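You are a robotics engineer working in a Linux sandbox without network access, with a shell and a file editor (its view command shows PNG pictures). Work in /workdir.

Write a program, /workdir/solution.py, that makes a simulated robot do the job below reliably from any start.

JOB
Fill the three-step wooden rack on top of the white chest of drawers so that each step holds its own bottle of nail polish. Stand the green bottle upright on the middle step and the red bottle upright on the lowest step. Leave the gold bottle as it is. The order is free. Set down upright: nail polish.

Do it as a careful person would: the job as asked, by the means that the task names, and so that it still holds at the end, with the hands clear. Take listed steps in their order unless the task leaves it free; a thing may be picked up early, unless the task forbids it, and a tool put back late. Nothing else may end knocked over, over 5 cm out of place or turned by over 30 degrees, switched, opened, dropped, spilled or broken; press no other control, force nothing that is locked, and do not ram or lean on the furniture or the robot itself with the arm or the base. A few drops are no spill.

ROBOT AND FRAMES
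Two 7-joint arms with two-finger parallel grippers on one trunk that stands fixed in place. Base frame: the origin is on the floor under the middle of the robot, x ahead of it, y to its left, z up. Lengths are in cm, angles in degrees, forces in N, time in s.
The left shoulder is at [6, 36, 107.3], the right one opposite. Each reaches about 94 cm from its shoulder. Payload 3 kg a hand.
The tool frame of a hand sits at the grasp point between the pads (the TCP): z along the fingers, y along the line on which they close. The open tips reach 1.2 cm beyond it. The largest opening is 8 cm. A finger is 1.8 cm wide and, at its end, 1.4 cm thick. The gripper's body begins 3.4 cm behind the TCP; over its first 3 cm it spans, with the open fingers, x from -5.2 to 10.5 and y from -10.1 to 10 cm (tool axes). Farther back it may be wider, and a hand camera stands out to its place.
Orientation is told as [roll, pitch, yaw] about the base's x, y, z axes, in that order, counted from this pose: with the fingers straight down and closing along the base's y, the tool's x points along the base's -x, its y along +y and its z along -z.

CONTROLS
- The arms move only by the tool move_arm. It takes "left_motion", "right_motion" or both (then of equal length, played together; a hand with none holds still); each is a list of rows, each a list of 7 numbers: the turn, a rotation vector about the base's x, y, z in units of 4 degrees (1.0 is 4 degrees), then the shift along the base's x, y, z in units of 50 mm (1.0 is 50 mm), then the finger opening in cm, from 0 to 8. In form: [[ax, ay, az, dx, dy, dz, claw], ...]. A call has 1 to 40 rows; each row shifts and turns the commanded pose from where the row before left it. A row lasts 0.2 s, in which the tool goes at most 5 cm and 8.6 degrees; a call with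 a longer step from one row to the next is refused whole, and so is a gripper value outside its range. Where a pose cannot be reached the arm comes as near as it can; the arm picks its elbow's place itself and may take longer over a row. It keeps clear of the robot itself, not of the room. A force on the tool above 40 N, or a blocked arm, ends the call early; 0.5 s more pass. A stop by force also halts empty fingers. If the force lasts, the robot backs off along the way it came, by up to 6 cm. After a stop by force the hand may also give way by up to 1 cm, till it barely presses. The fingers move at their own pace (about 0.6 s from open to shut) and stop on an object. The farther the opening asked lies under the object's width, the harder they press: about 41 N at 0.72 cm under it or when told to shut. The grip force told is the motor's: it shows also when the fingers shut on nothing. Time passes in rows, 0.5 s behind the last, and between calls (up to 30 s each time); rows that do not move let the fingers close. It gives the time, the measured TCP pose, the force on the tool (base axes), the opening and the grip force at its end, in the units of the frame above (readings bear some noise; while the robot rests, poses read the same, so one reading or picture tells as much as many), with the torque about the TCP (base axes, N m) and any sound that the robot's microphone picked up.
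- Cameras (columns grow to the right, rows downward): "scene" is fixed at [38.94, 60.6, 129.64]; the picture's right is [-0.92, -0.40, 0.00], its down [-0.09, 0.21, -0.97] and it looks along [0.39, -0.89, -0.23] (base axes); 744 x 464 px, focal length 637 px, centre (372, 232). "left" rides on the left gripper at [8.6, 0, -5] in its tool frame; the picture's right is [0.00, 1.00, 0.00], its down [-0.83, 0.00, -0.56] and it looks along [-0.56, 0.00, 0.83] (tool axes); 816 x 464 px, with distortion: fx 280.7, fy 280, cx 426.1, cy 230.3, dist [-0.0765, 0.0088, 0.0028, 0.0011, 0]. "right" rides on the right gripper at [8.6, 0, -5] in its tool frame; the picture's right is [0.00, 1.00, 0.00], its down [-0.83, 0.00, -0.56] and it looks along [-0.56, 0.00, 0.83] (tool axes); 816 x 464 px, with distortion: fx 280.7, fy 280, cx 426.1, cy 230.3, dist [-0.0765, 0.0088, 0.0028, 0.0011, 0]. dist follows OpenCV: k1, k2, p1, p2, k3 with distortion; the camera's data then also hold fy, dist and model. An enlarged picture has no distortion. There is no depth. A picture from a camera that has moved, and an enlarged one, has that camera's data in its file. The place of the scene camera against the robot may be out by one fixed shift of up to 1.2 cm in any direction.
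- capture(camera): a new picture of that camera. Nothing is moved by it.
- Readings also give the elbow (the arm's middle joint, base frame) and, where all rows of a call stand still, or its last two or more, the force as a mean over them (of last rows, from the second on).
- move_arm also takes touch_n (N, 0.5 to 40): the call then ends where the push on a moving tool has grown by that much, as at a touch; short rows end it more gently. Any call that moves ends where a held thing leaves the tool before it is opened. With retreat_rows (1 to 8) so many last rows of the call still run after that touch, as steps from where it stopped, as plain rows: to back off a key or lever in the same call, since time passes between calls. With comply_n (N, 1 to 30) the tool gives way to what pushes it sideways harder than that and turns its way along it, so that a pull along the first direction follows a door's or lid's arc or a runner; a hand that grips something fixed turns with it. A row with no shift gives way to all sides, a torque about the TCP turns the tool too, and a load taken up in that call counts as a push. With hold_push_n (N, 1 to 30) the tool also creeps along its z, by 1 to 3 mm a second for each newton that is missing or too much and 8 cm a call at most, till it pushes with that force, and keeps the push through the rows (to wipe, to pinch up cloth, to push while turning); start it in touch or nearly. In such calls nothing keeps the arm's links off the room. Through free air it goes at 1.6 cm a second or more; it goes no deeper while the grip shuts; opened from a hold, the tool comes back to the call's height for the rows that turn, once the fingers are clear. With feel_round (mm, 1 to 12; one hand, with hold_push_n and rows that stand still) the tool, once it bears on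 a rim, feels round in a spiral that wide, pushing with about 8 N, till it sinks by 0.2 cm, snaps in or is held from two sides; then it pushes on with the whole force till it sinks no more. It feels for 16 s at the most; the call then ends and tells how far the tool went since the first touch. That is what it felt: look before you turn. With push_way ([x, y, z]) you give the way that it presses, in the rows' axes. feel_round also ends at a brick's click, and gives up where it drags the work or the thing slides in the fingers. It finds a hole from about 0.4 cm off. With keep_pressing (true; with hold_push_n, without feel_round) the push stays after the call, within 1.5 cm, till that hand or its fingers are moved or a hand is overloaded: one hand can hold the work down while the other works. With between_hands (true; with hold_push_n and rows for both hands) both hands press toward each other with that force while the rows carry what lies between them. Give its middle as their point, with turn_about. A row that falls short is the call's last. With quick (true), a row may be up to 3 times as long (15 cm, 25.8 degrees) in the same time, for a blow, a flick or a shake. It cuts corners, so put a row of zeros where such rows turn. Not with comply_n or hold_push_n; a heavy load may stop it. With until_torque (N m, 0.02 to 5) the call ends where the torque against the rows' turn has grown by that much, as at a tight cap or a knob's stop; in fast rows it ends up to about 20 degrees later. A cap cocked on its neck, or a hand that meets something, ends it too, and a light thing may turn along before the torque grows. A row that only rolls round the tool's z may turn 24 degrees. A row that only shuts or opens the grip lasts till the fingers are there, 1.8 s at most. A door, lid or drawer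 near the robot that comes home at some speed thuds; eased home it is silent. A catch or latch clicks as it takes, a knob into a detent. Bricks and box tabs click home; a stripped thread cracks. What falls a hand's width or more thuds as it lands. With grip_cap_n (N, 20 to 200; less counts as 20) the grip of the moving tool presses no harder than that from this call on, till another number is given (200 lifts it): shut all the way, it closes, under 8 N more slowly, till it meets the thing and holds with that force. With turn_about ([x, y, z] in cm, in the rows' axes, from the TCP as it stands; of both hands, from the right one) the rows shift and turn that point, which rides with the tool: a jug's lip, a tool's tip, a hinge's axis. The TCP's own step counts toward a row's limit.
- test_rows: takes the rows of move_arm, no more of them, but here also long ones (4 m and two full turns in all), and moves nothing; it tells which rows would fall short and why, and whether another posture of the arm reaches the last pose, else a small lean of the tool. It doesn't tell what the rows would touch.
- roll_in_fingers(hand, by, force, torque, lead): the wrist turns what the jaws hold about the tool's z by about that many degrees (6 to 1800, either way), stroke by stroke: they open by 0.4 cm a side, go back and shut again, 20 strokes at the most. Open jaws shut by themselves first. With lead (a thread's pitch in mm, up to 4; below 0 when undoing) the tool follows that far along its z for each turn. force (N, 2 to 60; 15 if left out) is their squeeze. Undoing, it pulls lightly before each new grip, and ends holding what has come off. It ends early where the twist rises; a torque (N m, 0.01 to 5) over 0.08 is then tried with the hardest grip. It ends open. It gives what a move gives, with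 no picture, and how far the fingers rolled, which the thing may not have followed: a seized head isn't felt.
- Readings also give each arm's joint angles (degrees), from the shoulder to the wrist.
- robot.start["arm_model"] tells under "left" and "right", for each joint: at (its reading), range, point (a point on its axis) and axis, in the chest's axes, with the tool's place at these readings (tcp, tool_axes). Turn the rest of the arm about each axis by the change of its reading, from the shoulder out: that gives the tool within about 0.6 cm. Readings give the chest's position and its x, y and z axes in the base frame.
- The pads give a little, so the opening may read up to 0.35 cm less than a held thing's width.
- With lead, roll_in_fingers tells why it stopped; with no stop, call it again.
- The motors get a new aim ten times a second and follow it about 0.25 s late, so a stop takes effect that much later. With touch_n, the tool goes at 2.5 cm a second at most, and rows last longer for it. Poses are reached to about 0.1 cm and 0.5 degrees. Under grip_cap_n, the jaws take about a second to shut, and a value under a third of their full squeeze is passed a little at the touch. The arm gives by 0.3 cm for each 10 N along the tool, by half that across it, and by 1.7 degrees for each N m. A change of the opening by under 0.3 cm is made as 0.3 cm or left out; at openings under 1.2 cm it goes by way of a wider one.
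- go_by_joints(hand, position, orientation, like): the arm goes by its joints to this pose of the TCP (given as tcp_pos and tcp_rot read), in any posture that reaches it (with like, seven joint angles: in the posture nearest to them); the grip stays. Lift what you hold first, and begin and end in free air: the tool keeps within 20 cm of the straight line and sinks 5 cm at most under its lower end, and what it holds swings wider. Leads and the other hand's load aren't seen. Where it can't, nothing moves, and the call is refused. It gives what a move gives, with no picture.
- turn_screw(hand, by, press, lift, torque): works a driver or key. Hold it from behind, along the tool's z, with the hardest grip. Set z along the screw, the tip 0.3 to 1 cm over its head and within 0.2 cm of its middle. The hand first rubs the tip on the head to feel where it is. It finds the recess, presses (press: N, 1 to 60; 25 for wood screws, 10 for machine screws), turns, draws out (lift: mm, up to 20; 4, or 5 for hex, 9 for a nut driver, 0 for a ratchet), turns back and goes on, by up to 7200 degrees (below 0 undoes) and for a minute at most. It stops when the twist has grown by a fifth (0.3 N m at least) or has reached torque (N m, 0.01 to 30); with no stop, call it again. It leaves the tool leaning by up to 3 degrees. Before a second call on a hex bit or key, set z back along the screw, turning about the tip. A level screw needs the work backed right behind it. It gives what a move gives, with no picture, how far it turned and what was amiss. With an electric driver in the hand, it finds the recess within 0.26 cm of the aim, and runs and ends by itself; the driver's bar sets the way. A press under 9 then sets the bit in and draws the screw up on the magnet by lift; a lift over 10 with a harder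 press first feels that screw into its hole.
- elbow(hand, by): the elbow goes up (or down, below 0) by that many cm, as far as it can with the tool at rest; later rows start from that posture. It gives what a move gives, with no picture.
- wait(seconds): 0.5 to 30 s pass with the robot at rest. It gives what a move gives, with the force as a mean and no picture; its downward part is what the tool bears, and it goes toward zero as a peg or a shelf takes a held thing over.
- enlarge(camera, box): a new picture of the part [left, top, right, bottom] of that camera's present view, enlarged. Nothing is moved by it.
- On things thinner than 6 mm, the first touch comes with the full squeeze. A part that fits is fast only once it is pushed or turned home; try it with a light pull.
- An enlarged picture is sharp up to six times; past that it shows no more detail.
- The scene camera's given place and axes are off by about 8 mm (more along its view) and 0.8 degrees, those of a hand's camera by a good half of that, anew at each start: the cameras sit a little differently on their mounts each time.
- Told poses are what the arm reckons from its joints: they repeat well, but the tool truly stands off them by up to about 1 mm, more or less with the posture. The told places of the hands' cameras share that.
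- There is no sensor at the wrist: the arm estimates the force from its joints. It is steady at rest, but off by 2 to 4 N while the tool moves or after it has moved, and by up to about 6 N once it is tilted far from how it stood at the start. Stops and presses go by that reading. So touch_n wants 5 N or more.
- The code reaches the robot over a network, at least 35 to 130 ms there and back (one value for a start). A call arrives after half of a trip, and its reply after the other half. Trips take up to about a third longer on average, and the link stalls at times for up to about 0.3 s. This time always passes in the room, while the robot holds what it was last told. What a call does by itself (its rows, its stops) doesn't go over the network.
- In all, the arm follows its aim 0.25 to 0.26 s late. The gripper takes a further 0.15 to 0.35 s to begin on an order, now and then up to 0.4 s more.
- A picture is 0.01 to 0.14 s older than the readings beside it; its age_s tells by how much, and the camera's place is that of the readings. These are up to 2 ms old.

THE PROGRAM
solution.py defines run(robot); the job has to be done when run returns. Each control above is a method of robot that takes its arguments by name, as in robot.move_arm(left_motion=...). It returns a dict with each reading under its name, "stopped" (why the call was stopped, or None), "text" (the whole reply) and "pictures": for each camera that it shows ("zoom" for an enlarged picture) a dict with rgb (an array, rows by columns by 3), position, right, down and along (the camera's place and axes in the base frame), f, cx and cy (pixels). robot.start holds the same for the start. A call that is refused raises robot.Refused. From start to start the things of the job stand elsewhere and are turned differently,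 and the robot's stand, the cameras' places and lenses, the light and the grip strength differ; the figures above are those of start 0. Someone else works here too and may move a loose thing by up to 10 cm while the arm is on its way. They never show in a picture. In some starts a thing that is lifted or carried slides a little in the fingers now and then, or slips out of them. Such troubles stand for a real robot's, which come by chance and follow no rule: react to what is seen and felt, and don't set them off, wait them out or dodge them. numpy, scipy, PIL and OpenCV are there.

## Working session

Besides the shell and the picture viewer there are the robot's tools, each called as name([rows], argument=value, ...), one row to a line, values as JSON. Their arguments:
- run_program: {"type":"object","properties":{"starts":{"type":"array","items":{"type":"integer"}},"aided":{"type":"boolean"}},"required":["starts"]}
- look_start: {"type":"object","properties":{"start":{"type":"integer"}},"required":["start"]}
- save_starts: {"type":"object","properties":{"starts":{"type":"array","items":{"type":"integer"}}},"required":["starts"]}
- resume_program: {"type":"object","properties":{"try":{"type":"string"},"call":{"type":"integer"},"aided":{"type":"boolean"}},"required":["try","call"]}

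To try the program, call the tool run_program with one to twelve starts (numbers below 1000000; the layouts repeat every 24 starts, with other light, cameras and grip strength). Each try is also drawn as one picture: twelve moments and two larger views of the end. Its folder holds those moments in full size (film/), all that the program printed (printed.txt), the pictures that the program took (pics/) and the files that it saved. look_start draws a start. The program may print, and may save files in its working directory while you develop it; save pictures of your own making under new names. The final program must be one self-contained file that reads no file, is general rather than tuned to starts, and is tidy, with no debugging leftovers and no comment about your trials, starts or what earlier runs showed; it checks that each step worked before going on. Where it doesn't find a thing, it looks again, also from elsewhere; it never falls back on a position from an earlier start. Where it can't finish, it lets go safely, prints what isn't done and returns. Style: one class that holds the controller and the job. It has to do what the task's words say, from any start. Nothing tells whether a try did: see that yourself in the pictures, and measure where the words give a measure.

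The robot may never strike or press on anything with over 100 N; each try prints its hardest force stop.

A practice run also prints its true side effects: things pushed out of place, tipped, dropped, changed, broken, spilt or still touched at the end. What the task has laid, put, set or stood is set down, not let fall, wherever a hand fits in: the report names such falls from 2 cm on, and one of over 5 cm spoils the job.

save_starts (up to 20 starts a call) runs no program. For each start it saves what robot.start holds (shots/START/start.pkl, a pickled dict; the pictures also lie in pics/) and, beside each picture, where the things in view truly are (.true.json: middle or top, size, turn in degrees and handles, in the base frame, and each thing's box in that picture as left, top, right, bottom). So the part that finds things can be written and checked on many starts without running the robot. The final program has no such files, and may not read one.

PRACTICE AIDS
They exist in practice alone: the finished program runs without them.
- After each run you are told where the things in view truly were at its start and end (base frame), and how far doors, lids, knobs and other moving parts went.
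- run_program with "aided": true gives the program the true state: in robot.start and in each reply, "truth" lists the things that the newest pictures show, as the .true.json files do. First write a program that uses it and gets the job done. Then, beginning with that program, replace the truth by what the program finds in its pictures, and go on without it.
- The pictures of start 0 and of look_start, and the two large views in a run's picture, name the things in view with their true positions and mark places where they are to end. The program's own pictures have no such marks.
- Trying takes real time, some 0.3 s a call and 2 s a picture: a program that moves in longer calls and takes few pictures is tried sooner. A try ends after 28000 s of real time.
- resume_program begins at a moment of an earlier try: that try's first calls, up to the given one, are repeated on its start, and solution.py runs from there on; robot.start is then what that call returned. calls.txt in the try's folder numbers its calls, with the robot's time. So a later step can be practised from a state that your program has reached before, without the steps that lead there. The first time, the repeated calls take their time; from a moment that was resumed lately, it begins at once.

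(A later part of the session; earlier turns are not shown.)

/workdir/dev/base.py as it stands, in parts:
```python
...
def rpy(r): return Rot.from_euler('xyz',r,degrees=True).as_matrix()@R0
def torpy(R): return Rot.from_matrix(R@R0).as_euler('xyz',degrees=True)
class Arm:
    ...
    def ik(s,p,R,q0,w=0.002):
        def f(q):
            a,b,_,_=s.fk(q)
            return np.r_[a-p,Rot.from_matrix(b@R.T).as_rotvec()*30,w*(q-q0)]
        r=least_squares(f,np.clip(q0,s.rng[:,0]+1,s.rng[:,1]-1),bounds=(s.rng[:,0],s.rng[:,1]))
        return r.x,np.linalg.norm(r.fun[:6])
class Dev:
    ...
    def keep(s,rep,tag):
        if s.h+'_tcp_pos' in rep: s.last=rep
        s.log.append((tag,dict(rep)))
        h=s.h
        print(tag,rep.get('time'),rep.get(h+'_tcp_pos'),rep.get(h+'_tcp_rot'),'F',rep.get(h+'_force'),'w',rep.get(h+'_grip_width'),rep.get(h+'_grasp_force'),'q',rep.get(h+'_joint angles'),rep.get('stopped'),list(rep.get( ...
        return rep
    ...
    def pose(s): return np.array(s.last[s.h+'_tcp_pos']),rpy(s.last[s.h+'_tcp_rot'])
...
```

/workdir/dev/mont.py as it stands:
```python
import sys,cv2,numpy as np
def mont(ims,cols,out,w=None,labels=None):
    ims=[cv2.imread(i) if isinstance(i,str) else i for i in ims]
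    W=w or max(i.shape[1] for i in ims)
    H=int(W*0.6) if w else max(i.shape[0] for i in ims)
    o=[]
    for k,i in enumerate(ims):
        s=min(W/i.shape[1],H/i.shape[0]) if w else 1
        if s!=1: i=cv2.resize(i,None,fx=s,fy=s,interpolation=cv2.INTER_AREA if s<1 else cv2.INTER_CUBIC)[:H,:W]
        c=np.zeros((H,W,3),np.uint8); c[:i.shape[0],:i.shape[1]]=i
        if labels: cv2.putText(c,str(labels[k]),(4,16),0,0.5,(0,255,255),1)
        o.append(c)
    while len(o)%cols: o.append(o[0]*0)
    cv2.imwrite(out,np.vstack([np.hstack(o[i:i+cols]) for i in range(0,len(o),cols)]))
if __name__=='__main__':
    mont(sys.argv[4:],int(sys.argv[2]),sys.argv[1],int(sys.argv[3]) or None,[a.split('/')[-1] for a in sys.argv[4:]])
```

View /workdir/pics/a.png

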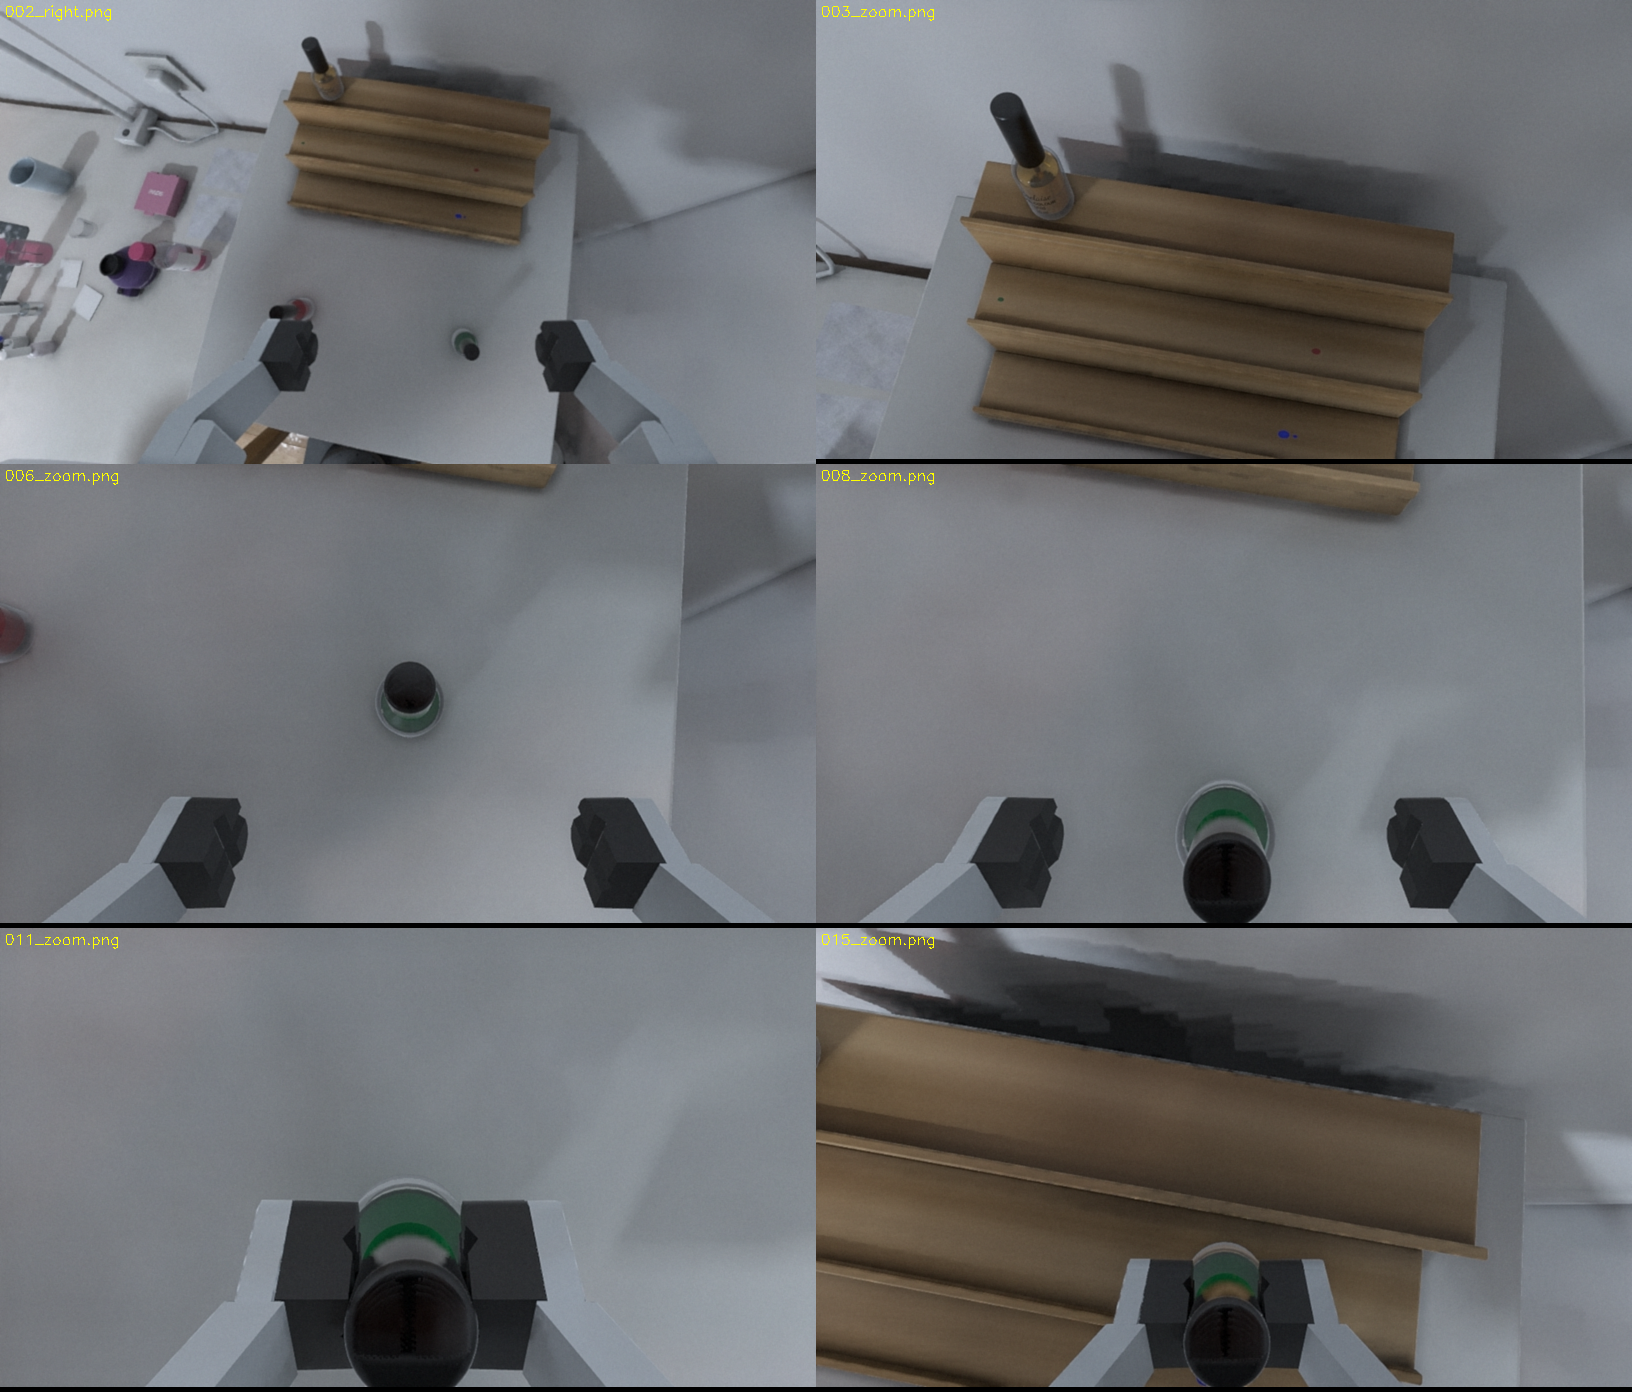

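```bash
cd /workdir; cat dev/base.py > solution.py; cat >> solution.py <<'E'
def tool(tilt,head): return rpy([0,tilt,180+head])
def run(robot):
    st=robot.start; log=[]
    T={}
    known={}
    def upd(rep):
        for t in rep.get('truth',[]):
            if 'middle' in t['name']: known['mid']=np.array(t['top'])
            if 'front' in t['name']: known['front']=np.array(t['top'])
        bs=[t for t in rep.get('truth',[]) if t['name']=='nail polish bottle']
        return bs
    bs=sorted([b for b in upd(st) if b['centre'][2]<96],key=lambda t:t['centre'][1])
    pos={'green':np.array(bs[0]['centre']),'red':np.array(bs[1]['centre'])}
    D={h:Dev(robot,h) for h in ('left','right')}
    for d in D.values(): d.log=log
    import builtins,io,contextlib
    def quiet(f,*a,**k):
        with contextlib.redirect_stdout(io.StringIO()): r=f(*a,**k)
        if r.get('stopped') and 'as much as was asked' not in r['stopped']: print('   STOP',r['stopped'])
        if 'sound' in r['text'] or 'heard' in r['text']: print('   SOUND',r['text'].split('\n')[-2:])
        if 'left_tcp_pos' in r:
            for d in D.values(): d.last=r
        return r
    def shot(d,tag,box=None,col=None):
        r=robot.enlarge(camera=d.h,box=box) if box else robot.capture(camera=d.h)
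        r=dict(r); r['state']={k:v for k,v in d.last.items() if k not in('pictures','truth','text')}; r['hand']=d.h
        log.append((tag,r)); bs=upd(r)
        if col and bs:
            b=min(bs,key=lambda b:np.linalg.norm(np.array(b['centre'])-pos[col]))
            if np.linalg.norm(np.array(b['centre'])-pos[col])<14:
                pos[col]=np.array(b['centre']); print(' ',tag,d.last['time'],b['centre'],'tilt',b['tilt'],'rel',np.round(pos[col]-d.pose()[0],1),'w',d.last[d.h+'_grip_width'])
    def joints(d,p,R):
        s=1 if d.h=='right' else -1
        A=Arm(st,d.h); q,e=A.ik(p,R,np.array([20,20,0,100,0,10,-180.]))
        return quiet(lambda: d.keep(robot.go_by_joints(hand=d.h,position=list(map(float,p)),orientation=list(map(float,torpy(R))),like=list(map(float,q))),'joints'))
    def park(h):
        d=D[h]; s=1 if h=='left' else -1
        p,R=d.pose()
        quiet(d.go,[46,s*36,128],R,step=4)
    useleft=pos['red'][1]>=0
    cur=None
    for col,step,off,h in (('green','mid',-7,'right'),('red','front',4,'left' if useleft else 'right')):
        d=D[h]; s=1 if h=='right' else -1
        if cur!=h:
            park('left' if h=='right' else 'right'); cur=h
            m=known['mid']
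            joints(d,m+[-24,-s*5,22],tool(45,s*15))
            shot(d,'survey'); shot(d,'surveyz',[176,0,676,284]); shot(d,'fingers',[236,250,616,464])
            quiet(d.go,m+[-19,s*3,16],tool(55,s*30),step=4)
            shot(d,'survey2',col=col)
        R=tool(45,s*15)
        for k in range(3):
            b=pos[col].copy(); g=np.array([b[0],b[1],97.4])
            quiet(d.go,g+[-5,-s*1.3,12],R,claw=8,step=4); shot(d,'high',col=col)
            if np.linalg.norm(pos[col]-b)>0.3: print('MOVED'); continue
            quiet(d.go,g-R[:,2]*5,R,step=3); shot(d,'pre',[276,180,576,350],col=col)
            if np.linalg.norm(pos[col]-b)>0.3: print('MOVED'); continue
            break
        quiet(d.go,g,R,step=2)
        quiet(d.go,g,R,claw=0,pad=3); shot(d,'held',[276,270,576,440],col=col)
        quiet(d.go,g+[0,0,1.5],R); shot(d,'lift',[276,270,576,440],col=col)
        t=known[step]+[0,off,5.4]
        quiet(d.go,[t[0]-10 if step=='mid' else t[0]-5,t[1],g[2]+1.5],R) if 0 else None
        e=np.array([known['front'][0]-6,t[1],g[2]+1.5])
        quiet(d.go,e,R); pos[col]=d.pose()[0]-[0,0,3.1]; shot(d,'carry',col=col)
        e[2]=t[2]+1.8
        quiet(d.go,e,R); 
        quiet(d.go,t+[0,0,1.8],R); pos[col]=d.pose()[0]-[0,0,3.1];shot(d,'over',col=col)
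        r=quiet(d.go,t+[0,0,-0.5],R,step=0.3,touch_n=5); shot(d,'down',[276,270,576,440],col=col)
        quiet(d.go,d.pose()[0],R,claw=4,pad=2)
        quiet(d.go,d.pose()[0]-R[:,2]*6,R); shot(d,'after',col=col)
        quiet(d.go,d.pose()[0]+[-10,0,10],R,claw=8); shot(d,'after2',col=col)
        print(col,h,'goal',t)
    pickle.dump([('start',dict(st))]+[l for l in log if l[1].get('pictures')],open('log.pkl','wb'))
E
```

```text
(no output)
```

run_program(starts=[1,3,5,8], aided=true)

```text
start 1: the program ran to its end; ended at 47 s after 49 calls; force stops 0; side effects: none; picture: runs/003_start1/film.png
truly, at the start (base frame, cm): nail polish bottle middle [67.0, -25.0, 94.3], turned -90.0 degrees; polish rack middle step top [87.2, -15.0, 96.7], turned -90.0 degrees; nail polish bottle middle [67.0, -5.0, 94.3], turned -90.0 degrees; polish rack front step top [82.2, -15.0, 93.2], turned -90.0 degrees; polish brush cap middle [67.0, -25.0, 95.8], turned -90.0 degrees; polish brush cap middle [67.0, -5.0, 95.8], turned -90.0 degrees
truly, at the end (base frame, cm): nail polish bottle middle [87.2, -21.9, 99.0], turned -90.0 degrees; polish rack middle step top [87.2, -15.0, 96.7], turned -90.0 degrees; nail polish bottle middle [82.2, -11.0, 95.5], turned -90.0 degrees; polish rack front step top [82.2, -15.0, 93.2], turned -90.0 degrees; polish brush cap middle [82.2, -11.0, 97.0], turned -90.0 degrees; polish brush cap middle [87.2, -21.9, 100.5], turned -90.0 degrees; polish brush cap middle [92.2, -5.0, 104.0], turned -90.0 degrees; nail polish bottle middle [92.2, -5.0, 102.5], turned -90.0 degrees; polish rack middle [87.0, -15.0, 96.4], turned -90.0 degrees; top craft chest drawer middle [74.1, -15.0, 79.7], slid to 0.0 (shut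 0.0, open 34.3); remover bottle cap middle [75.0, 24.0, 88.8], turned -102.0 degrees
truly, parts that move: top craft chest drawer slides from 0 (shut) to 343 (open) mm: 0 at the start, 0 to 0 on the way, 0 at the end; second craft chest drawer slides from 0 (shut) to 343 (open) mm: 0 at the start, 0 to 0 on the way, 0 at the end; mixer cup slides from 0 (shut) to 3 (open) mm: -0 at the start, -0 to -0 on the way, -0 at the end
  survey2 10.5 [67.0, -25.0, 94.3] tilt 0 rel [ -1.2 -13.  -18.4] w 8.0
  high 12.0 [67.0, -25.0, 94.3] tilt 0 rel [  5.    1.2 -15.1] w 8.0
  pre 13.5 [67.0, -25.0, 94.3] tilt 0 rel [ 3.4  0.9 -6.7] w 8.0
  held 16.7 [67.0, -25.0, 94.4] tilt 0 rel [-0.  0. -3.] w 1.64
  lift 17.8 [67.0, -24.9, 95.9] tilt 0 rel [ 0.   0.1 -3. ] w 1.64
  carry 19.3 [76.2, -22.0, 95.8] tilt 0 rel [ 0.  0. -3.] w 1.64
  over 21.8 [87.2, -21.9, 100.8] tilt 0 rel [ 0.   0.1 -3.1] w 1.64
  down 24.3 [87.2, -21.9, 99.1] tilt 0 rel [ 0.  0. -3.] w 1.64
  after 26.8 [87.2, -21.9, 99.0] tilt 0 rel [ 4.1  1.2 -7.2] w 4.02
  after2 28.5 [87.2, -21.9, 99.0] tilt 0 rel [ 14.1   1.2 -17.3] w 8.0
green right goal [ 87.2 -22.  102.1]
  high 30.6 [67.0, -5.0, 94.3] tilt 0 rel [  5.    1.2 -15.2] w 8.0
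  pre 32.1 [67.0, -5.0, 94.3] tilt 0 rel [ 3.4  0.9 -6.6] w 8.0
  held 35.0 [67.0, -5.0, 94.4] tilt 0 rel [-0.  0. -3.] w 1.64
  lift 36.0 [66.9, -5.0, 95.8] tilt 1 rel [-0.   0.  -3.1] w 1.64
  carry 37.5 [76.2, -10.9, 95.9] tilt 0 rel [ 0.  0. -3.] w 1.64
  over 39.4 [82.3, -10.9, 97.3] tilt 0 rel [ 0.1  0.  -3.1] w 1.64
  down 42.1 [82.2, -11.0, 95.6] tilt 0 rel [ 0. -0. -3.] w 1.64
  after 44.6 [82.2, -11.0, 95.5] tilt 0 rel [ 4.1  1.  -7.3] w 4.02
  after2 46.5 [82.2, -11.0, 95.5] tilt 0 rel [ 14.1   1.1 -17.2] w 8.0
red right goal [ 82.2 -11.   98.6]

start 3: the program ran to its end; ended at 51 s after 56 calls; force stops 0; side effects: rack green tipped; picture: runs/003_start3/film.png
truly, at the start (base frame, cm): nail polish bottle middle [70.0, -11.9, 94.3], turned -90.0 degrees; polish rack middle step top [90.2, -1.9, 96.7], turned -90.0 degrees; nail polish bottle middle [70.0, 8.1, 94.3], turned -90.0 degrees; polish rack front step top [85.2, -1.9, 93.2], turned -90.0 degrees; polish brush cap middle [70.0, -11.9, 95.8], turned -90.0 degrees; polish brush cap middle [70.0, 8.1, 95.8], turned -90.0 degrees
truly, at the end (base frame, cm): nail polish bottle middle [85.4, -13.4, 94.5], turned 168.0 degrees; polish rack middle step top [90.2, -1.9, 96.7], turned -90.0 degrees; nail polish bottle middle [85.2, 2.1, 95.5], turned -90.0 degrees; polish rack front step top [85.2, -1.9, 93.2], turned -90.0 degrees; polish brush cap middle [85.2, 2.1, 97.0], turned -90.0 degrees; polish brush cap middle [95.2, 8.1, 104.0], turned -90.0 degrees; nail polish bottle middle [95.2, 8.1, 102.5], turned -90.0 degrees; polish rack middle [90.0, -1.9, 96.4], turned -90.0 degrees; polish brush cap middle [85.0, -14.8, 94.5], turned 168.0 degrees; top craft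 chest drawer middle [74.1, -5.0, 79.7], slid to 0.0 (shut 0.0, open 34.3); remover bottle cap middle [75.0, 34.0, 88.8], turned -102.0 degrees; remover bottle middle [75.0, 34.0, 82.6], turned -102.0 degrees
truly, parts that move: top craft chest drawer slides from 0 (shut) to 343 (open) mm: 0 at the start, 0 to 0 on the way, 0 at the end; second craft chest drawer slides from 0 (shut) to 343 (open) mm: 0 at the start, 0 to 0 on the way, 0 at the end; mixer cup slides from 0 (shut) to 3 (open) mm: -0 at the start, -0 to -0 on the way, -0 at the end
  survey2 7.5 [70.0, -11.9, 94.3] tilt 0 rel [ -1.2 -13.  -18.4] w 8.01
  high 9.3 [70.0, -11.9, 94.3] tilt 0 rel [  5.    1.3 -15. ] w 8.01
  pre 10.6 [70.0, -11.9, 94.3] tilt 0 rel [ 3.4  0.9 -6.8] w 8.01
  held 13.4 [69.9, -11.8, 94.4] tilt 0 rel [-0.   0.  -3.1] w 1.6
  lift 14.3 [70.0, -12.0, 95.7] tilt 0 rel [-0.  -0.1 -3.1] w 1.6
  carry 15.9 [77.9, -9.5, 94.4] tilt 3 rel [-1.4 -0.5 -4.5] w 1.45
  over 18.6 [87.3, -9.7, 100.0] tilt 26 rel [-3.  -0.8 -3.9] w 1.45
   STOP stopped in row 4 (right hand): the held thing left the tool; the commanded pose is now the measured one
  down 19.8 [85.4, -13.4, 94.5] tilt 92 rel [-4.8 -4.6 -8.4] w 0.0
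  after 22.3 [85.4, -13.4, 94.5] tilt 92 rel [ -0.7  -3.5 -12.6] w 4.0
  after2 24.1 [85.4, -13.4, 94.5] tilt 92 rel [  9.3  -3.6 -22.7] w 8.01
green right goal [ 90.2  -8.9 102.1]
  survey2 32.9 [70.0, 8.1, 94.3] tilt 0 rel [ -1.2  13.  -18.3] w 8.01
  high 34.4 [70.0, 8.1, 94.3] tilt 0 rel [  5.   -1.2 -15.1] w 8.01
  pre 35.8 [70.0, 8.1, 94.3] tilt 0 rel [ 3.4 -1.  -6.7] w 8.01
  held 38.5 [70.0, 8.1, 94.4] tilt 0 rel [ 0.1  0.  -3. ] w 1.62
  lift 39.4 [70.0, 8.2, 95.8] tilt 0 rel [ 0.   0.1 -3.1] w 1.62
  carry 40.9 [79.2, 2.1, 95.9] tilt 0 rel [-0.  -0.1 -3.1] w 1.62
  over 43.5 [85.2, 2.1, 97.3] tilt 0 rel [ 0.1  0.1 -3.1] w 1.62
  down 46.0 [85.2, 2.1, 95.6] tilt 0 rel [ 0.   0.  -3.1] w 1.6
  after 49.2 [85.2, 2.1, 95.5] tilt 0 rel [ 4.1 -1.2 -7.4] w 4.0
  after2 51.0 [85.2, 2.1, 95.5] tilt 0 rel [ 14.1  -1.2 -17.2] w 8.01
red left goal [85.2  2.1 98.6]

start 5: the program ran to its end; ended at 50 s after 56 calls; force stops 0; side effects: none; picture: runs/003_start5/film.png
truly, at the start (base frame, cm): nail polish bottle middle [64.6, -15.0, 94.3], turned -90.0 degrees; polish rack middle step top [84.8, -5.0, 96.7], turned -90.0 degrees; nail polish bottle middle [64.6, 5.0, 94.3], turned -90.0 degrees; polish rack front step top [79.8, -5.0, 93.2], turned -90.0 degrees; polish brush cap middle [64.6, 5.0, 95.8], turned -90.0 degrees; polish brush cap middle [64.6, -15.0, 95.8], turned -90.0 degrees; remover bottle cap middle [75.0, 34.0, 88.8], turned -102.0 degrees
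truly, at the end (base frame, cm): nail polish bottle middle [84.7, -11.8, 99.0], turned -89.0 degrees; polish rack middle step top [84.8, -5.0, 96.7], turned -90.0 degrees; nail polish bottle middle [79.8, -1.0, 95.5], turned -90.0 degrees; polish rack front step top [79.8, -5.0, 93.2], turned -90.0 degrees; polish brush cap middle [79.8, -1.0, 97.0], turned -90.0 degrees; polish brush cap middle [84.7, -11.8, 100.5], turned -89.0 degrees; polish brush cap middle [89.8, 5.0, 104.0], turned -90.0 degrees; nail polish bottle middle [89.8, 5.0, 102.5], turned -90.0 degrees; polish rack middle [84.6, -5.0, 96.4], turned -90.0 degrees; top craft chest drawer middle [74.1, -5.0, 79.7], slid to 0.0 (shut 0.0, open 34.3); remover bottle cap middle [75.0, 34.0, 88.8], turned -102.0 degrees
truly, parts that move: top craft chest drawer slides from 0 (shut) to 343 (open) mm: 0 at the start, 0 to 0 on the way, 0 at the end; second craft chest drawer slides from 0 (shut) to 343 (open) mm: 0 at the start, 0 to 0 on the way, 0 at the end
  survey2 7.4 [64.6, -15.0, 94.3] tilt 0 rel [ -1.2 -12.9 -18.4] w 8.0
  high 8.8 [64.6, -15.0, 94.3] tilt 0 rel [  5.    1.2 -15.1] w 8.0
  pre 10.2 [64.6, -15.0, 94.3] tilt 0 rel [ 3.3  0.9 -6.6] w 8.0
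  held 12.8 [64.5, -14.9, 94.4] tilt 0 rel [-0.1  0.  -3. ] w 1.62
  lift 13.6 [64.6, -14.9, 95.8] tilt 1 rel [-0.   0.1 -3. ] w 1.62
  carry 15.0 [73.7, -12.0, 95.8] tilt 0 rel [-0.1  0.  -3.1] w 1.62
  over 17.7 [84.8, -12.0, 100.9] tilt 1 rel [-0.1  0.1 -3.1] w 1.62
  down 20.0 [84.7, -11.8, 99.1] tilt 1 rel [-0.1  0.1 -3. ] w 1.62
  after 22.4 [84.7, -11.8, 99.0] tilt 0 rel [ 4.   1.2 -7.2] w 4.01
  after2 24.0 [84.7, -11.8, 99.0] tilt 0 rel [ 13.9   1.3 -17.2] w 8.0
green right goal [ 84.8 -12.  102.1]
  survey2 32.6 [64.6, 5.0, 94.3] tilt 0 rel [ -1.2  13.  -18.4] w 8.0
  high 34.8 [64.6, 5.0, 94.3] tilt 0 rel [  5.   -1.3 -15.1] w 8.0
  pre 36.8 [64.6, 5.0, 94.3] tilt 0 rel [ 3.5 -1.  -6.7] w 8.0
  held 39.4 [64.6, 5.0, 94.3] tilt 0 rel [ 0.  0. -3.] w 1.62
  lift 40.2 [64.7, 5.1, 95.9] tilt 0 rel [ 0. -0. -3.] w 1.62
  carry 41.6 [73.9, -1.1, 95.9] tilt 0 rel [ 0.1  0.  -3. ] w 1.62
  over 43.6 [79.8, -1.0, 97.4] tilt 0 rel [ 0. -0. -3.] w 1.62
  down 46.0 [79.8, -1.0, 95.6] tilt 0 rel [ 0. -0. -3.] w 1.62
  after 48.4 [79.8, -1.0, 95.5] tilt 0 rel [ 4.1 -1.1 -7.2] w 4.01
  after2 50.1 [79.8, -1.0, 95.5] tilt 0 rel [ 14.1  -1.1 -17.3] w 8.0
red left goal [79.8 -1.  98.6]

start 8: the program ran to its end; ended at 53 s after 56 calls; force stops 0; side effects: rack green tipped; rack green was dropped, not set down; picture: runs/003_start8/film.png
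truly, at the start (base frame, cm): nail polish bottle middle [75.2, -15.0, 94.3], turned -90.0 degrees; polish rack middle step top [95.4, -5.0, 96.7], turned -90.0 degrees; nail polish bottle middle [75.2, 5.0, 94.3], turned -90.0 degrees; polish rack front step top [90.4, -5.0, 93.2], turned -90.0 degrees; polish brush cap middle [75.2, -15.0, 95.8], turned -90.0 degrees; polish brush cap middle [75.2, 5.0, 95.8], turned -90.0 degrees; remover bottle cap middle [75.0, 34.0, 88.8], turned -102.0 degrees
truly, at the end (base frame, cm): nail polish bottle middle [82.3, -10.3, 93.3], turned -50.0 degrees; polish rack middle step top [95.4, -5.0, 96.7], turned -90.0 degrees; nail polish bottle middle [90.4, -1.0, 95.5], turned -90.0 degrees; polish rack front step top [90.4, -5.0, 93.2], turned -90.0 degrees; polish brush cap middle [90.4, -1.0, 97.0], turned -90.0 degrees; polish brush cap middle [81.4, -9.2, 93.3], turned -50.0 degrees; polish brush cap middle [100.4, 5.0, 104.0], turned -90.0 degrees; nail polish bottle middle [100.4, 5.0, 102.5], turned -90.0 degrees; polish rack middle [95.2, -5.0, 96.4], turned -90.0 degrees; top craft chest drawer middle [74.1, -5.0, 79.7], slid to 0.0 (shut 0.0, open 34.3); remover bottle cap middle [75.0, 34.0, 88.8], turned -102.0 degrees
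truly, parts that move: top craft chest drawer slides from 0 (shut) to 343 (open) mm: 0 at the start, 0 to 0 on the way, 0 at the end; second craft chest drawer slides from 0 (shut) to 343 (open) mm: 0 at the start, 0 to 0 on the way, 0 at the end; mixer cup slides from 0 (shut) to 3 (open) mm: -0 at the start, -0 to -0 on the way, -0 at the end
  survey2 8.0 [75.2, -15.0, 94.3] tilt 0 rel [ -1.2 -13.  -18.4] w 8.0
  high 9.6 [75.2, -15.0, 94.3] tilt 0 rel [  5.    1.3 -15.2] w 8.0
  pre 10.9 [75.2, -15.0, 94.3] tilt 0 rel [ 3.5  0.8 -6.7] w 8.0
  held 14.1 [75.2, -15.0, 94.4] tilt 0 rel [ 0.1  0.  -3. ] w 1.6
  lift 15.0 [75.3, -15.0, 95.9] tilt 1 rel [ 0.1  0.  -3. ] w 1.6
  carry 16.5 [83.2, -12.4, 94.4] tilt 1 rel [-1.2 -0.3 -4.5] w 1.46
  over 19.4 [92.4, -12.6, 99.8] tilt 26 rel [-3.  -0.5 -4.2] w 1.46
  down 20.8 [92.3, -12.6, 99.6] tilt 27 rel [-3.2 -0.6 -3.9] w 1.46
  after 23.4 [82.3, -10.3, 93.3] tilt 92 rel [ -9.1   2.9 -14.4] w 3.96
  after2 25.3 [82.3, -10.3, 93.3] tilt 92 rel [  1.    2.8 -24.4] w 7.96
green right goal [ 95.4 -12.  102.1]
  survey2 34.2 [75.2, 5.0, 94.3] tilt 0 rel [ -1.2  13.  -18.4] w 8.0
  high 36.4 [75.2, 5.0, 94.3] tilt 0 rel [  4.9  -1.2 -15.1] w 8.0
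  pre 38.5 [75.2, 5.0, 94.3] tilt 0 rel [ 3.5 -1.  -6.6] w 8.0
  held 41.2 [75.2, 5.0, 94.4] tilt 0 rel [ 0.  0. -3.] w 1.6
  lift 42.1 [75.2, 5.0, 95.9] tilt 1 rel [-0. -0. -3.] w 1.6
  carry 43.6 [84.4, -1.0, 95.9] tilt 1 rel [-0.  -0.  -3.1] w 1.6
  over 45.8 [90.4, -1.0, 97.3] tilt 1 rel [ 0.  -0.1 -3. ] w 1.6
  down 48.2 [90.4, -1.0, 95.6] tilt 1 rel [ 0.  0. -3.] w 1.6
  after 50.8 [90.4, -1.0, 95.5] tilt 0 rel [ 4.2 -1.1 -7.3] w 4.0
  after2 52.7 [90.4, -1.0, 95.5] tilt 0 rel [ 14.1  -1.1 -17.3] w 8.0
red left goal [90.4 -1.  98.6]
```

```bash
cd /workdir; cat > dev/showlog.py <<'E'
import sys,pickle
from mont import mont
L=pickle.load(open(sys.argv[1]+'/log.pkl','rb'))
idx=[int(a) for a in sys.argv[4:]] or range(1,len(L))
ims=[list(L[i][1]['pictures'].values())[0]['rgb'][:,:,::-1].copy() for i in idx]
mont(ims,int(sys.argv[2]),'/workdir/pics/a.png',int(sys.argv[3]) or None,[f'{i} {L[i][0]}' for i in idx])
E
python3 dev/showlog.py runs/003_start8 3 540 2 3 4 5 6 8 9 10 11 12 13 15
```

```text
(no output)
```

View /workdir/pics/a.png

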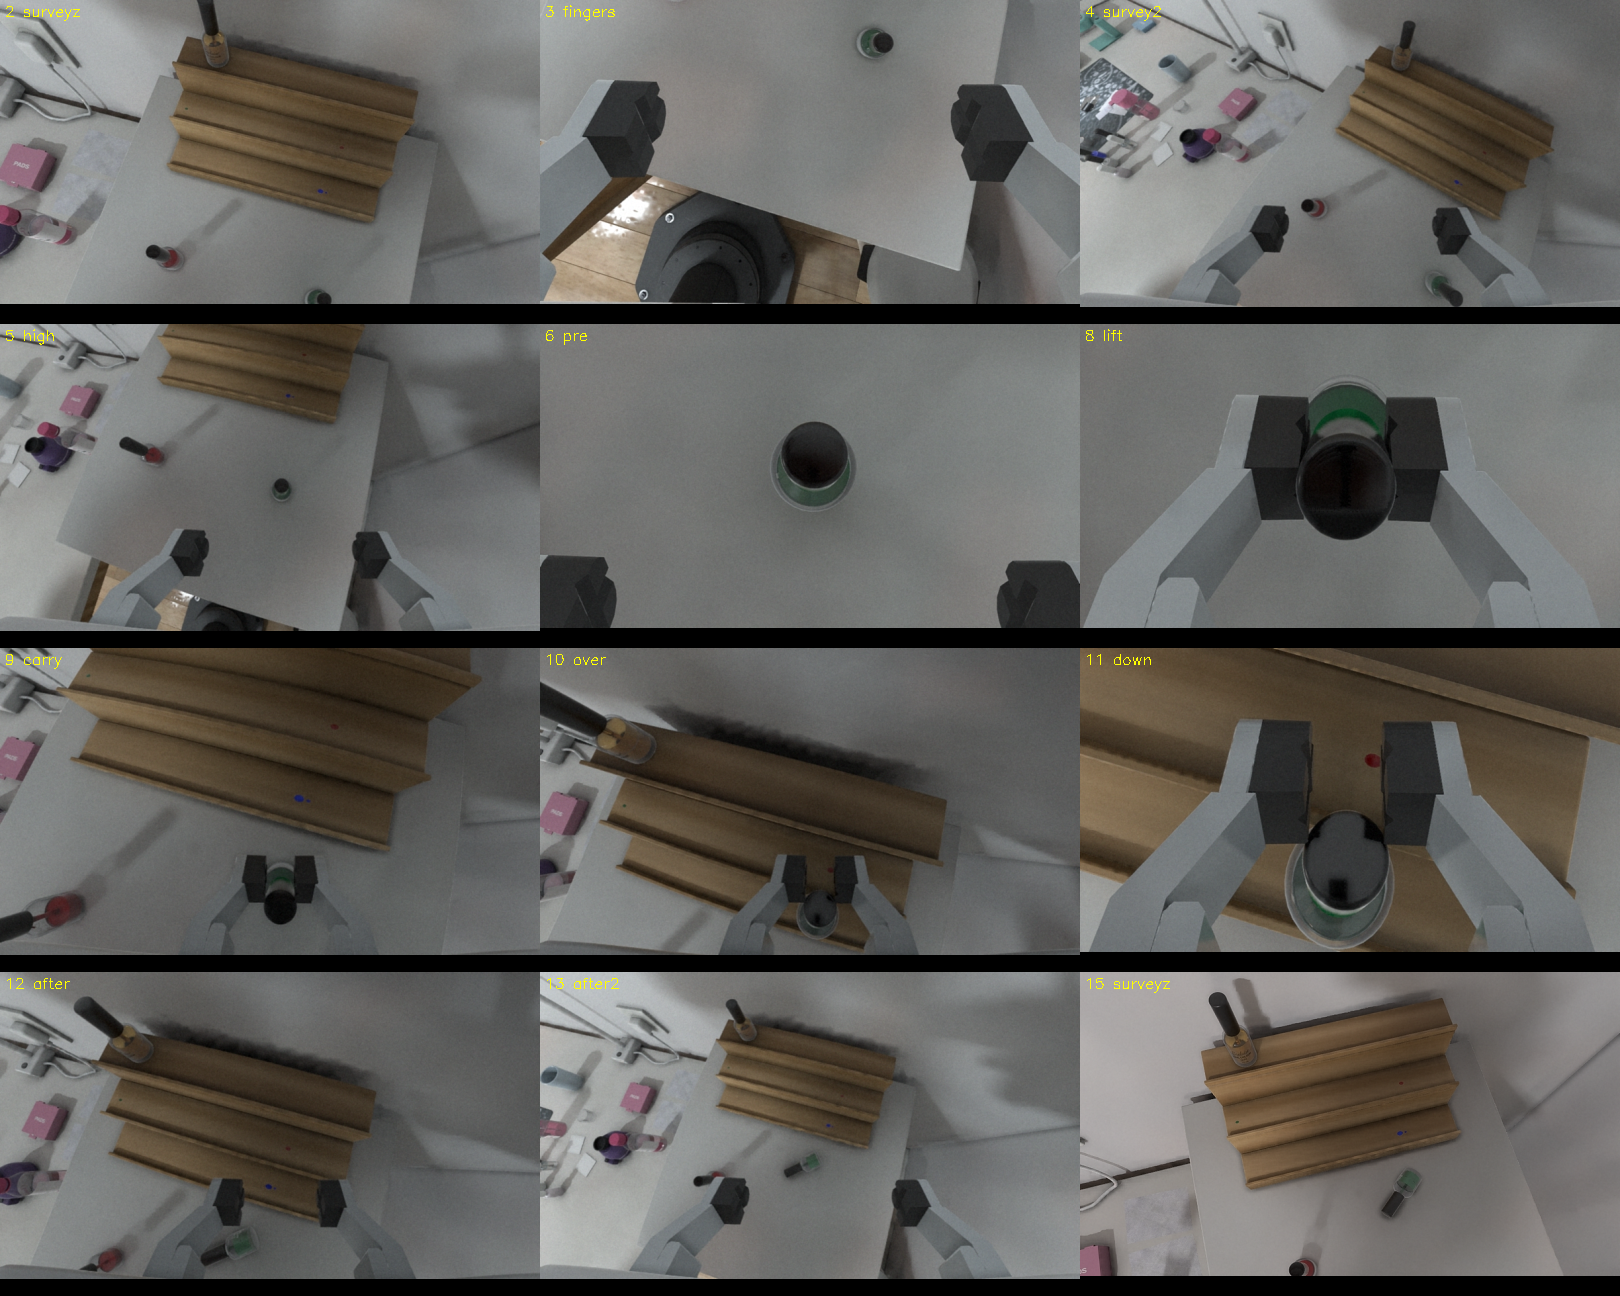

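```bash
cd /workdir; cp solution.py dev/collect1.py; python3 - <<'E'
s=open('solution.py').read()
a=s.index("        quiet(d.go,g+[0,0,1.5],R); shot")
b=s.index("        r=quiet(d.go,t+[0,0,-0.5]")
new='''        t=known[step]+[0,off,5.4]
        way=[g,g+[0,0,2.0],np.array([known['front'][0]-6,t[1],g[2]+2.0]),np.array([known['front'][0]-6,t[1],t[2]+2.0]),t+[0,0,2.0]]
        lost=False; prev=None
        for a,b in zip(way,way[1:]):
            n=int(np.ceil(np.linalg.norm(b-a)/2.0))
            for i in range(1,n+1):
                r=quiet(d.go,a+(b-a)*i/n,R,step=0.7)
                pos[col]=d.pose()[0]-[0,0,3.1]
                with contextlib.redirect_stdout(io.StringIO()) as o: shot(d,'carry',[276,270,576,440],col=col)
                rel=pos[col]-d.pose()[0]
                if prev is None or np.linalg.norm(rel-prev)>0.25: print(o.getvalue().strip(),'F',r[h+'_grasp_force'],'at',d.pose()[0]-g)
                else: log.pop()
                prev=rel
                if r[h+'_grip_width']<1: lost=True; break
            if lost: break
        if lost:
            quiet(d.go,d.pose()[0]+[0,0,0],R,claw=8,pad=3); quiet(d.go,d.pose()[0]+[-5,0,12],R,claw=8); shot(d,'lost',col=col); continue
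'''
s=s[:a]+new+s[b:]
s=s.replace("shot(d,'survey2',col=col)","shot(d,'survey2')").replace("shot(d,'after',col=col)","shot(d,'after')")
s=s.replace("pos[col]=np.array(b['centre']); print(","pos[col]=np.array(b['centre'])\n                if tag in('carry','lost','after2'): print(")
open('solution.py','w').write(s)
E
```

```text
(no output)
```

run_program(starts=[3,8,2,6], aided=true)

```text
start 3: the program ran to its end; ended at 76 s after 94 calls; force stops 0; side effects: none; picture: runs/004_start3/film.png
truly, at the start (base frame, cm): nail polish bottle middle [70.0, -11.9, 94.3], turned -90.0 degrees; polish rack middle step top [90.2, -1.9, 96.7], turned -90.0 degrees; nail polish bottle middle [70.0, 8.1, 94.3], turned -90.0 degrees; polish rack front step top [85.2, -1.9, 93.2], turned -90.0 degrees; polish brush cap middle [70.0, -11.9, 95.8], turned -90.0 degrees; polish brush cap middle [70.0, 8.1, 95.8], turned -90.0 degrees
truly, at the end (base frame, cm): nail polish bottle middle [90.3, -8.9, 99.0], turned -90.0 degrees; polish rack middle step top [90.2, -1.9, 96.7], turned -90.0 degrees; nail polish bottle middle [85.2, 2.1, 95.5], turned -91.0 degrees; polish rack front step top [85.2, -1.9, 93.2], turned -90.0 degrees; polish brush cap middle [85.2, 2.1, 97.0], turned -91.0 degrees; polish brush cap middle [90.3, -8.9, 100.5], turned -90.0 degrees; polish brush cap middle [95.2, 8.1, 104.0], turned -90.0 degrees; nail polish bottle middle [95.2, 8.1, 102.5], turned -90.0 degrees; polish rack middle [90.0, -1.9, 96.4], turned -90.0 degrees; top craft chest drawer middle [74.1, -5.0, 79.7], slid to 0.0 (shut 0.0, open 34.3); remover bottle cap middle [75.0, 34.0, 88.8], turned -102.0 degrees; remover bottle middle [75.0, 34.0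, 82.6], turned -102.0 degrees
truly, parts that move: top craft chest drawer slides from 0 (shut) to 343 (open) mm: 0 at the start, 0 to 0 on the way, 0 at the end; second craft chest drawer slides from 0 (shut) to 343 (open) mm: 0 at the start, 0 to 0 on the way, 0 at the end; mixer cup slides from 0 (shut) to 3 (open) mm: -0 at the start, -0 to -0 on the way, -0 at the end
carry 14.5 [69.9, -12.0, 96.4] tilt 0 rel [-0.  0. -3.] w 1.62 F 42.7 at [-0.08 -0.11  2.03]
  after2 40.2 [90.3, -8.9, 99.0] tilt 0 rel [ 14.2   1.  -17.2] w 8.01
green right goal [ 90.2  -8.9 102.1]
carry 55.8 [70.1, 8.2, 96.3] tilt 1 rel [ 0.1  0.  -3.1] w 1.62 F 41.9 at [0.03 0.06 2.01]
  after2 75.7 [85.2, 2.1, 95.5] tilt 0 rel [ 14.2  -1.2 -17.3] w 8.01
red left goal [85.2  2.1 98.6]

start 8: the program ran to its end; ended at 78 s after 94 calls; force stops 0; side effects: none; picture: runs/004_start8/film.png
truly, at the start (base frame, cm): nail polish bottle middle [75.2, -15.0, 94.3], turned -90.0 degrees; polish rack middle step top [95.4, -5.0, 96.7], turned -90.0 degrees; nail polish bottle middle [75.2, 5.0, 94.3], turned -90.0 degrees; polish rack front step top [90.4, -5.0, 93.2], turned -90.0 degrees; polish brush cap middle [75.2, -15.0, 95.8], turned -90.0 degrees; polish brush cap middle [75.2, 5.0, 95.8], turned -90.0 degrees; remover bottle cap middle [75.0, 34.0, 88.8], turned -102.0 degrees
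truly, at the end (base frame, cm): nail polish bottle middle [95.3, -11.8, 99.0], turned -80.0 degrees; polish rack middle step top [95.4, -5.0, 96.7], turned -90.0 degrees; nail polish bottle middle [90.3, -1.0, 95.5], turned -90.0 degrees; polish rack front step top [90.4, -5.0, 93.2], turned -90.0 degrees; polish brush cap middle [90.3, -1.0, 97.0], turned -90.0 degrees; polish brush cap middle [95.3, -11.8, 100.5], turned -80.0 degrees; polish brush cap middle [100.4, 5.0, 104.0], turned -90.0 degrees; nail polish bottle middle [100.4, 5.0, 102.5], turned -90.0 degrees; polish rack middle [95.2, -5.0, 96.4], turned -90.0 degrees; top craft chest drawer middle [74.1, -5.0, 79.7], slid to 0.0 (shut 0.0, open 34.3); remover bottle cap middle [75.0, 34.0, 88.8], turned -102.0 degrees
truly, parts that move: top craft chest drawer slides from 0 (shut) to 343 (open) mm: 0 at the start, 0 to 0 on the way, 0 at the end; second craft chest drawer slides from 0 (shut) to 343 (open) mm: 0 at the start, 0 to 0 on the way, 0 at the end; mixer cup slides from 0 (shut) to 3 (open) mm: -0 at the start, -0 to -0 on the way, -0 at the end
carry 14.7 [75.2, -14.9, 94.8] tilt 1 rel [-0.   0.1 -4.6] w 1.52 F 37.2 at [0.01 0.03 1.97]
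  after2 40.1 [95.3, -11.8, 99.0] tilt 0 rel [ 14.    1.2 -18.8] w 8.0
green right goal [ 95.4 -12.  102.1]
carry 57.7 [75.3, 5.0, 96.4] tilt 0 rel [ 0.  0. -3.] w 1.6 F 36.4 at [ 0.09 -0.01  2.01]
  after2 77.9 [90.3, -1.0, 95.5] tilt 0 rel [ 14.   -1.1 -17.3] w 8.0
red left goal [90.4 -1.  98.6]

start 2: the program ran to its end; ended at 76 s after 94 calls; force stops 0; side effects: none; picture: runs/004_start2/film.png
truly, at the start (base frame, cm): nail polish bottle middle [65.4, -20.0, 94.3], turned -90.0 degrees; polish rack middle step top [85.6, -10.0, 96.7], turned -90.0 degrees; nail polish bottle middle [65.4, 0.0, 94.3], turned -90.0 degrees; polish rack front step top [80.6, -10.0, 93.2], turned -90.0 degrees; polish brush cap middle [65.4, 0.0, 95.8], turned -90.0 degrees; polish brush cap middle [65.4, -20.0, 95.8], turned -90.0 degrees; remover bottle cap middle [75.0, 29.0, 88.8], turned -102.0 degrees; polish brush cap middle [90.6, 0.0, 104.0], turned -90.0 degrees; nail polish bottle middle [90.6, 0.0, 102.5], turned -90.0 degrees; remover bottle middle [75.0, 29.0, 82.6], turned -102.0 degrees
truly, at the end (base frame, cm): nail polish bottle middle [85.6, -17.0, 99.0], turned -90.0 degrees; polish rack middle step top [85.6, -10.0, 96.7], turned -90.0 degrees; nail polish bottle middle [80.6, -6.1, 95.5], turned -91.0 degrees; polish rack front step top [80.6, -10.0, 93.2], turned -90.0 degrees; polish brush cap middle [80.6, -6.1, 97.0], turned -91.0 degrees; polish brush cap middle [85.6, -17.0, 100.5], turned -90.0 degrees; polish brush cap middle [90.6, 0.0, 104.0], turned -90.0 degrees; nail polish bottle middle [90.6, 0.0, 102.5], turned -90.0 degrees; polish rack middle [85.4, -10.0, 96.4], turned -90.0 degrees; top craft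 chest drawer middle [74.1, -10.0, 79.7], slid to 0.0 (shut 0.0, open 34.3); remover bottle cap middle [75.0, 29.0, 88.8], turned -102.0 degrees
truly, parts that move: top craft chest drawer slides from 0 (shut) to 343 (open) mm: 0 at the start, 0 to 0 on the way, 0 at the end; second craft chest drawer slides from 0 (shut) to 343 (open) mm: 0 at the start, 0 to 0 on the way, 0 at the end
carry 17.4 [65.4, -20.0, 96.4] tilt 0 rel [-0.  0. -3.] w 1.62 F 36.5 at [ 0.01 -0.01  1.99]
  after2 41.1 [85.6, -17.0, 99.0] tilt 0 rel [ 14.1   1.2 -17.2] w 8.01
green right goal [ 85.6 -17.  102.1]
   STOP stopped in row 7 (right hand): the arm was blocked (forearm on something outside); the commanded pose is now the measured one
   STOP stopped in row 3 (right hand): the arm was blocked (forearm on something outside); the commanded pose is now the measured one
carry 56.9 [65.5, 0.0, 96.3] tilt 0 rel [ 0.1 -0.  -3.1] w 1.62 F 36.2 at [0.03 0.05 2.04]
  after2 75.6 [80.6, -6.1, 95.5] tilt 0 rel [ 14.2  -1.2 -17.3] w 8.01
red left goal [80.6 -6.  98.6]

start 6: the program ran to its end; ended at 66 s after 77 calls; force stops 0; side effects: none; picture: runs/004_start6/film.png
truly, at the start (base frame, cm): nail polish bottle middle [64.6, -25.0, 94.3], turned -90.0 degrees; polish rack middle step top [84.8, -15.0, 96.7], turned -90.0 degrees; nail polish bottle middle [64.6, -5.0, 94.3], turned -90.0 degrees; polish rack front step top [79.8, -15.0, 93.2], turned -90.0 degrees; polish brush cap middle [64.6, -25.0, 95.8], turned -90.0 degrees; polish brush cap middle [64.6, -5.0, 95.8], turned -90.0 degrees
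truly, at the end (base frame, cm): nail polish bottle middle [84.7, -22.0, 99.0], turned -90.0 degrees; polish rack middle step top [84.8, -15.0, 96.7], turned -90.0 degrees; nail polish bottle middle [73.7, -10.9, 94.3], turned -76.0 degrees; polish rack front step top [79.8, -15.0, 93.2], turned -90.0 degrees; polish brush cap middle [73.7, -10.9, 95.8], turned -76.0 degrees; polish brush cap middle [84.7, -22.0, 100.5], turned -90.0 degrees; polish brush cap middle [89.8, -5.0, 104.0], turned -90.0 degrees; nail polish bottle middle [89.8, -5.0, 102.5], turned -90.0 degrees; polish rack middle [84.6, -15.0, 96.4], turned -90.0 degrees; top craft chest drawer middle [74.1, -15.0, 79.7], slid to 0.0 (shut 0.0, open 34.3); remover bottle cap middle [75.0, 24.0, 88.8], turned -102.0 degrees
truly, parts that move: top craft chest drawer slides from 0 (shut) to 343 (open) mm: 0 at the start, 0 to 0 on the way, 0 at the end; second craft chest drawer slides from 0 (shut) to 343 (open) mm: 0 at the start, 0 to 0 on the way, 0 at the end
carry 18.6 [64.5, -25.0, 96.3] tilt 0 rel [-0.   0.  -3.1] w 1.62 F 33.3 at [-0.05 -0.04  1.97]
  after2 45.1 [84.7, -22.0, 99.0] tilt 0 rel [ 14.    1.1 -17.3] w 7.99
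green right goal [ 84.8 -22.  102.1]
carry 52.7 [64.6, -5.1, 94.4] tilt 1 rel [ 0.  -0.1 -5. ] w 1.69 F 0.1 at [-0.05  0.05  2.03]
   STOP stopped in row 2 (right hand): the held thing left the tool; the commanded pose is now the measured one
carry 62.4 [73.7, -10.9, 94.3] tilt 0 rel [-0.1  0.1 -6.2] w 0.0 F 25.5 at [ 9.2  -6.04  3.07]
  lost 65.7 [73.7, -10.9, 94.3] tilt 0 rel [  5.    0.1 -18.1] w 7.99
```

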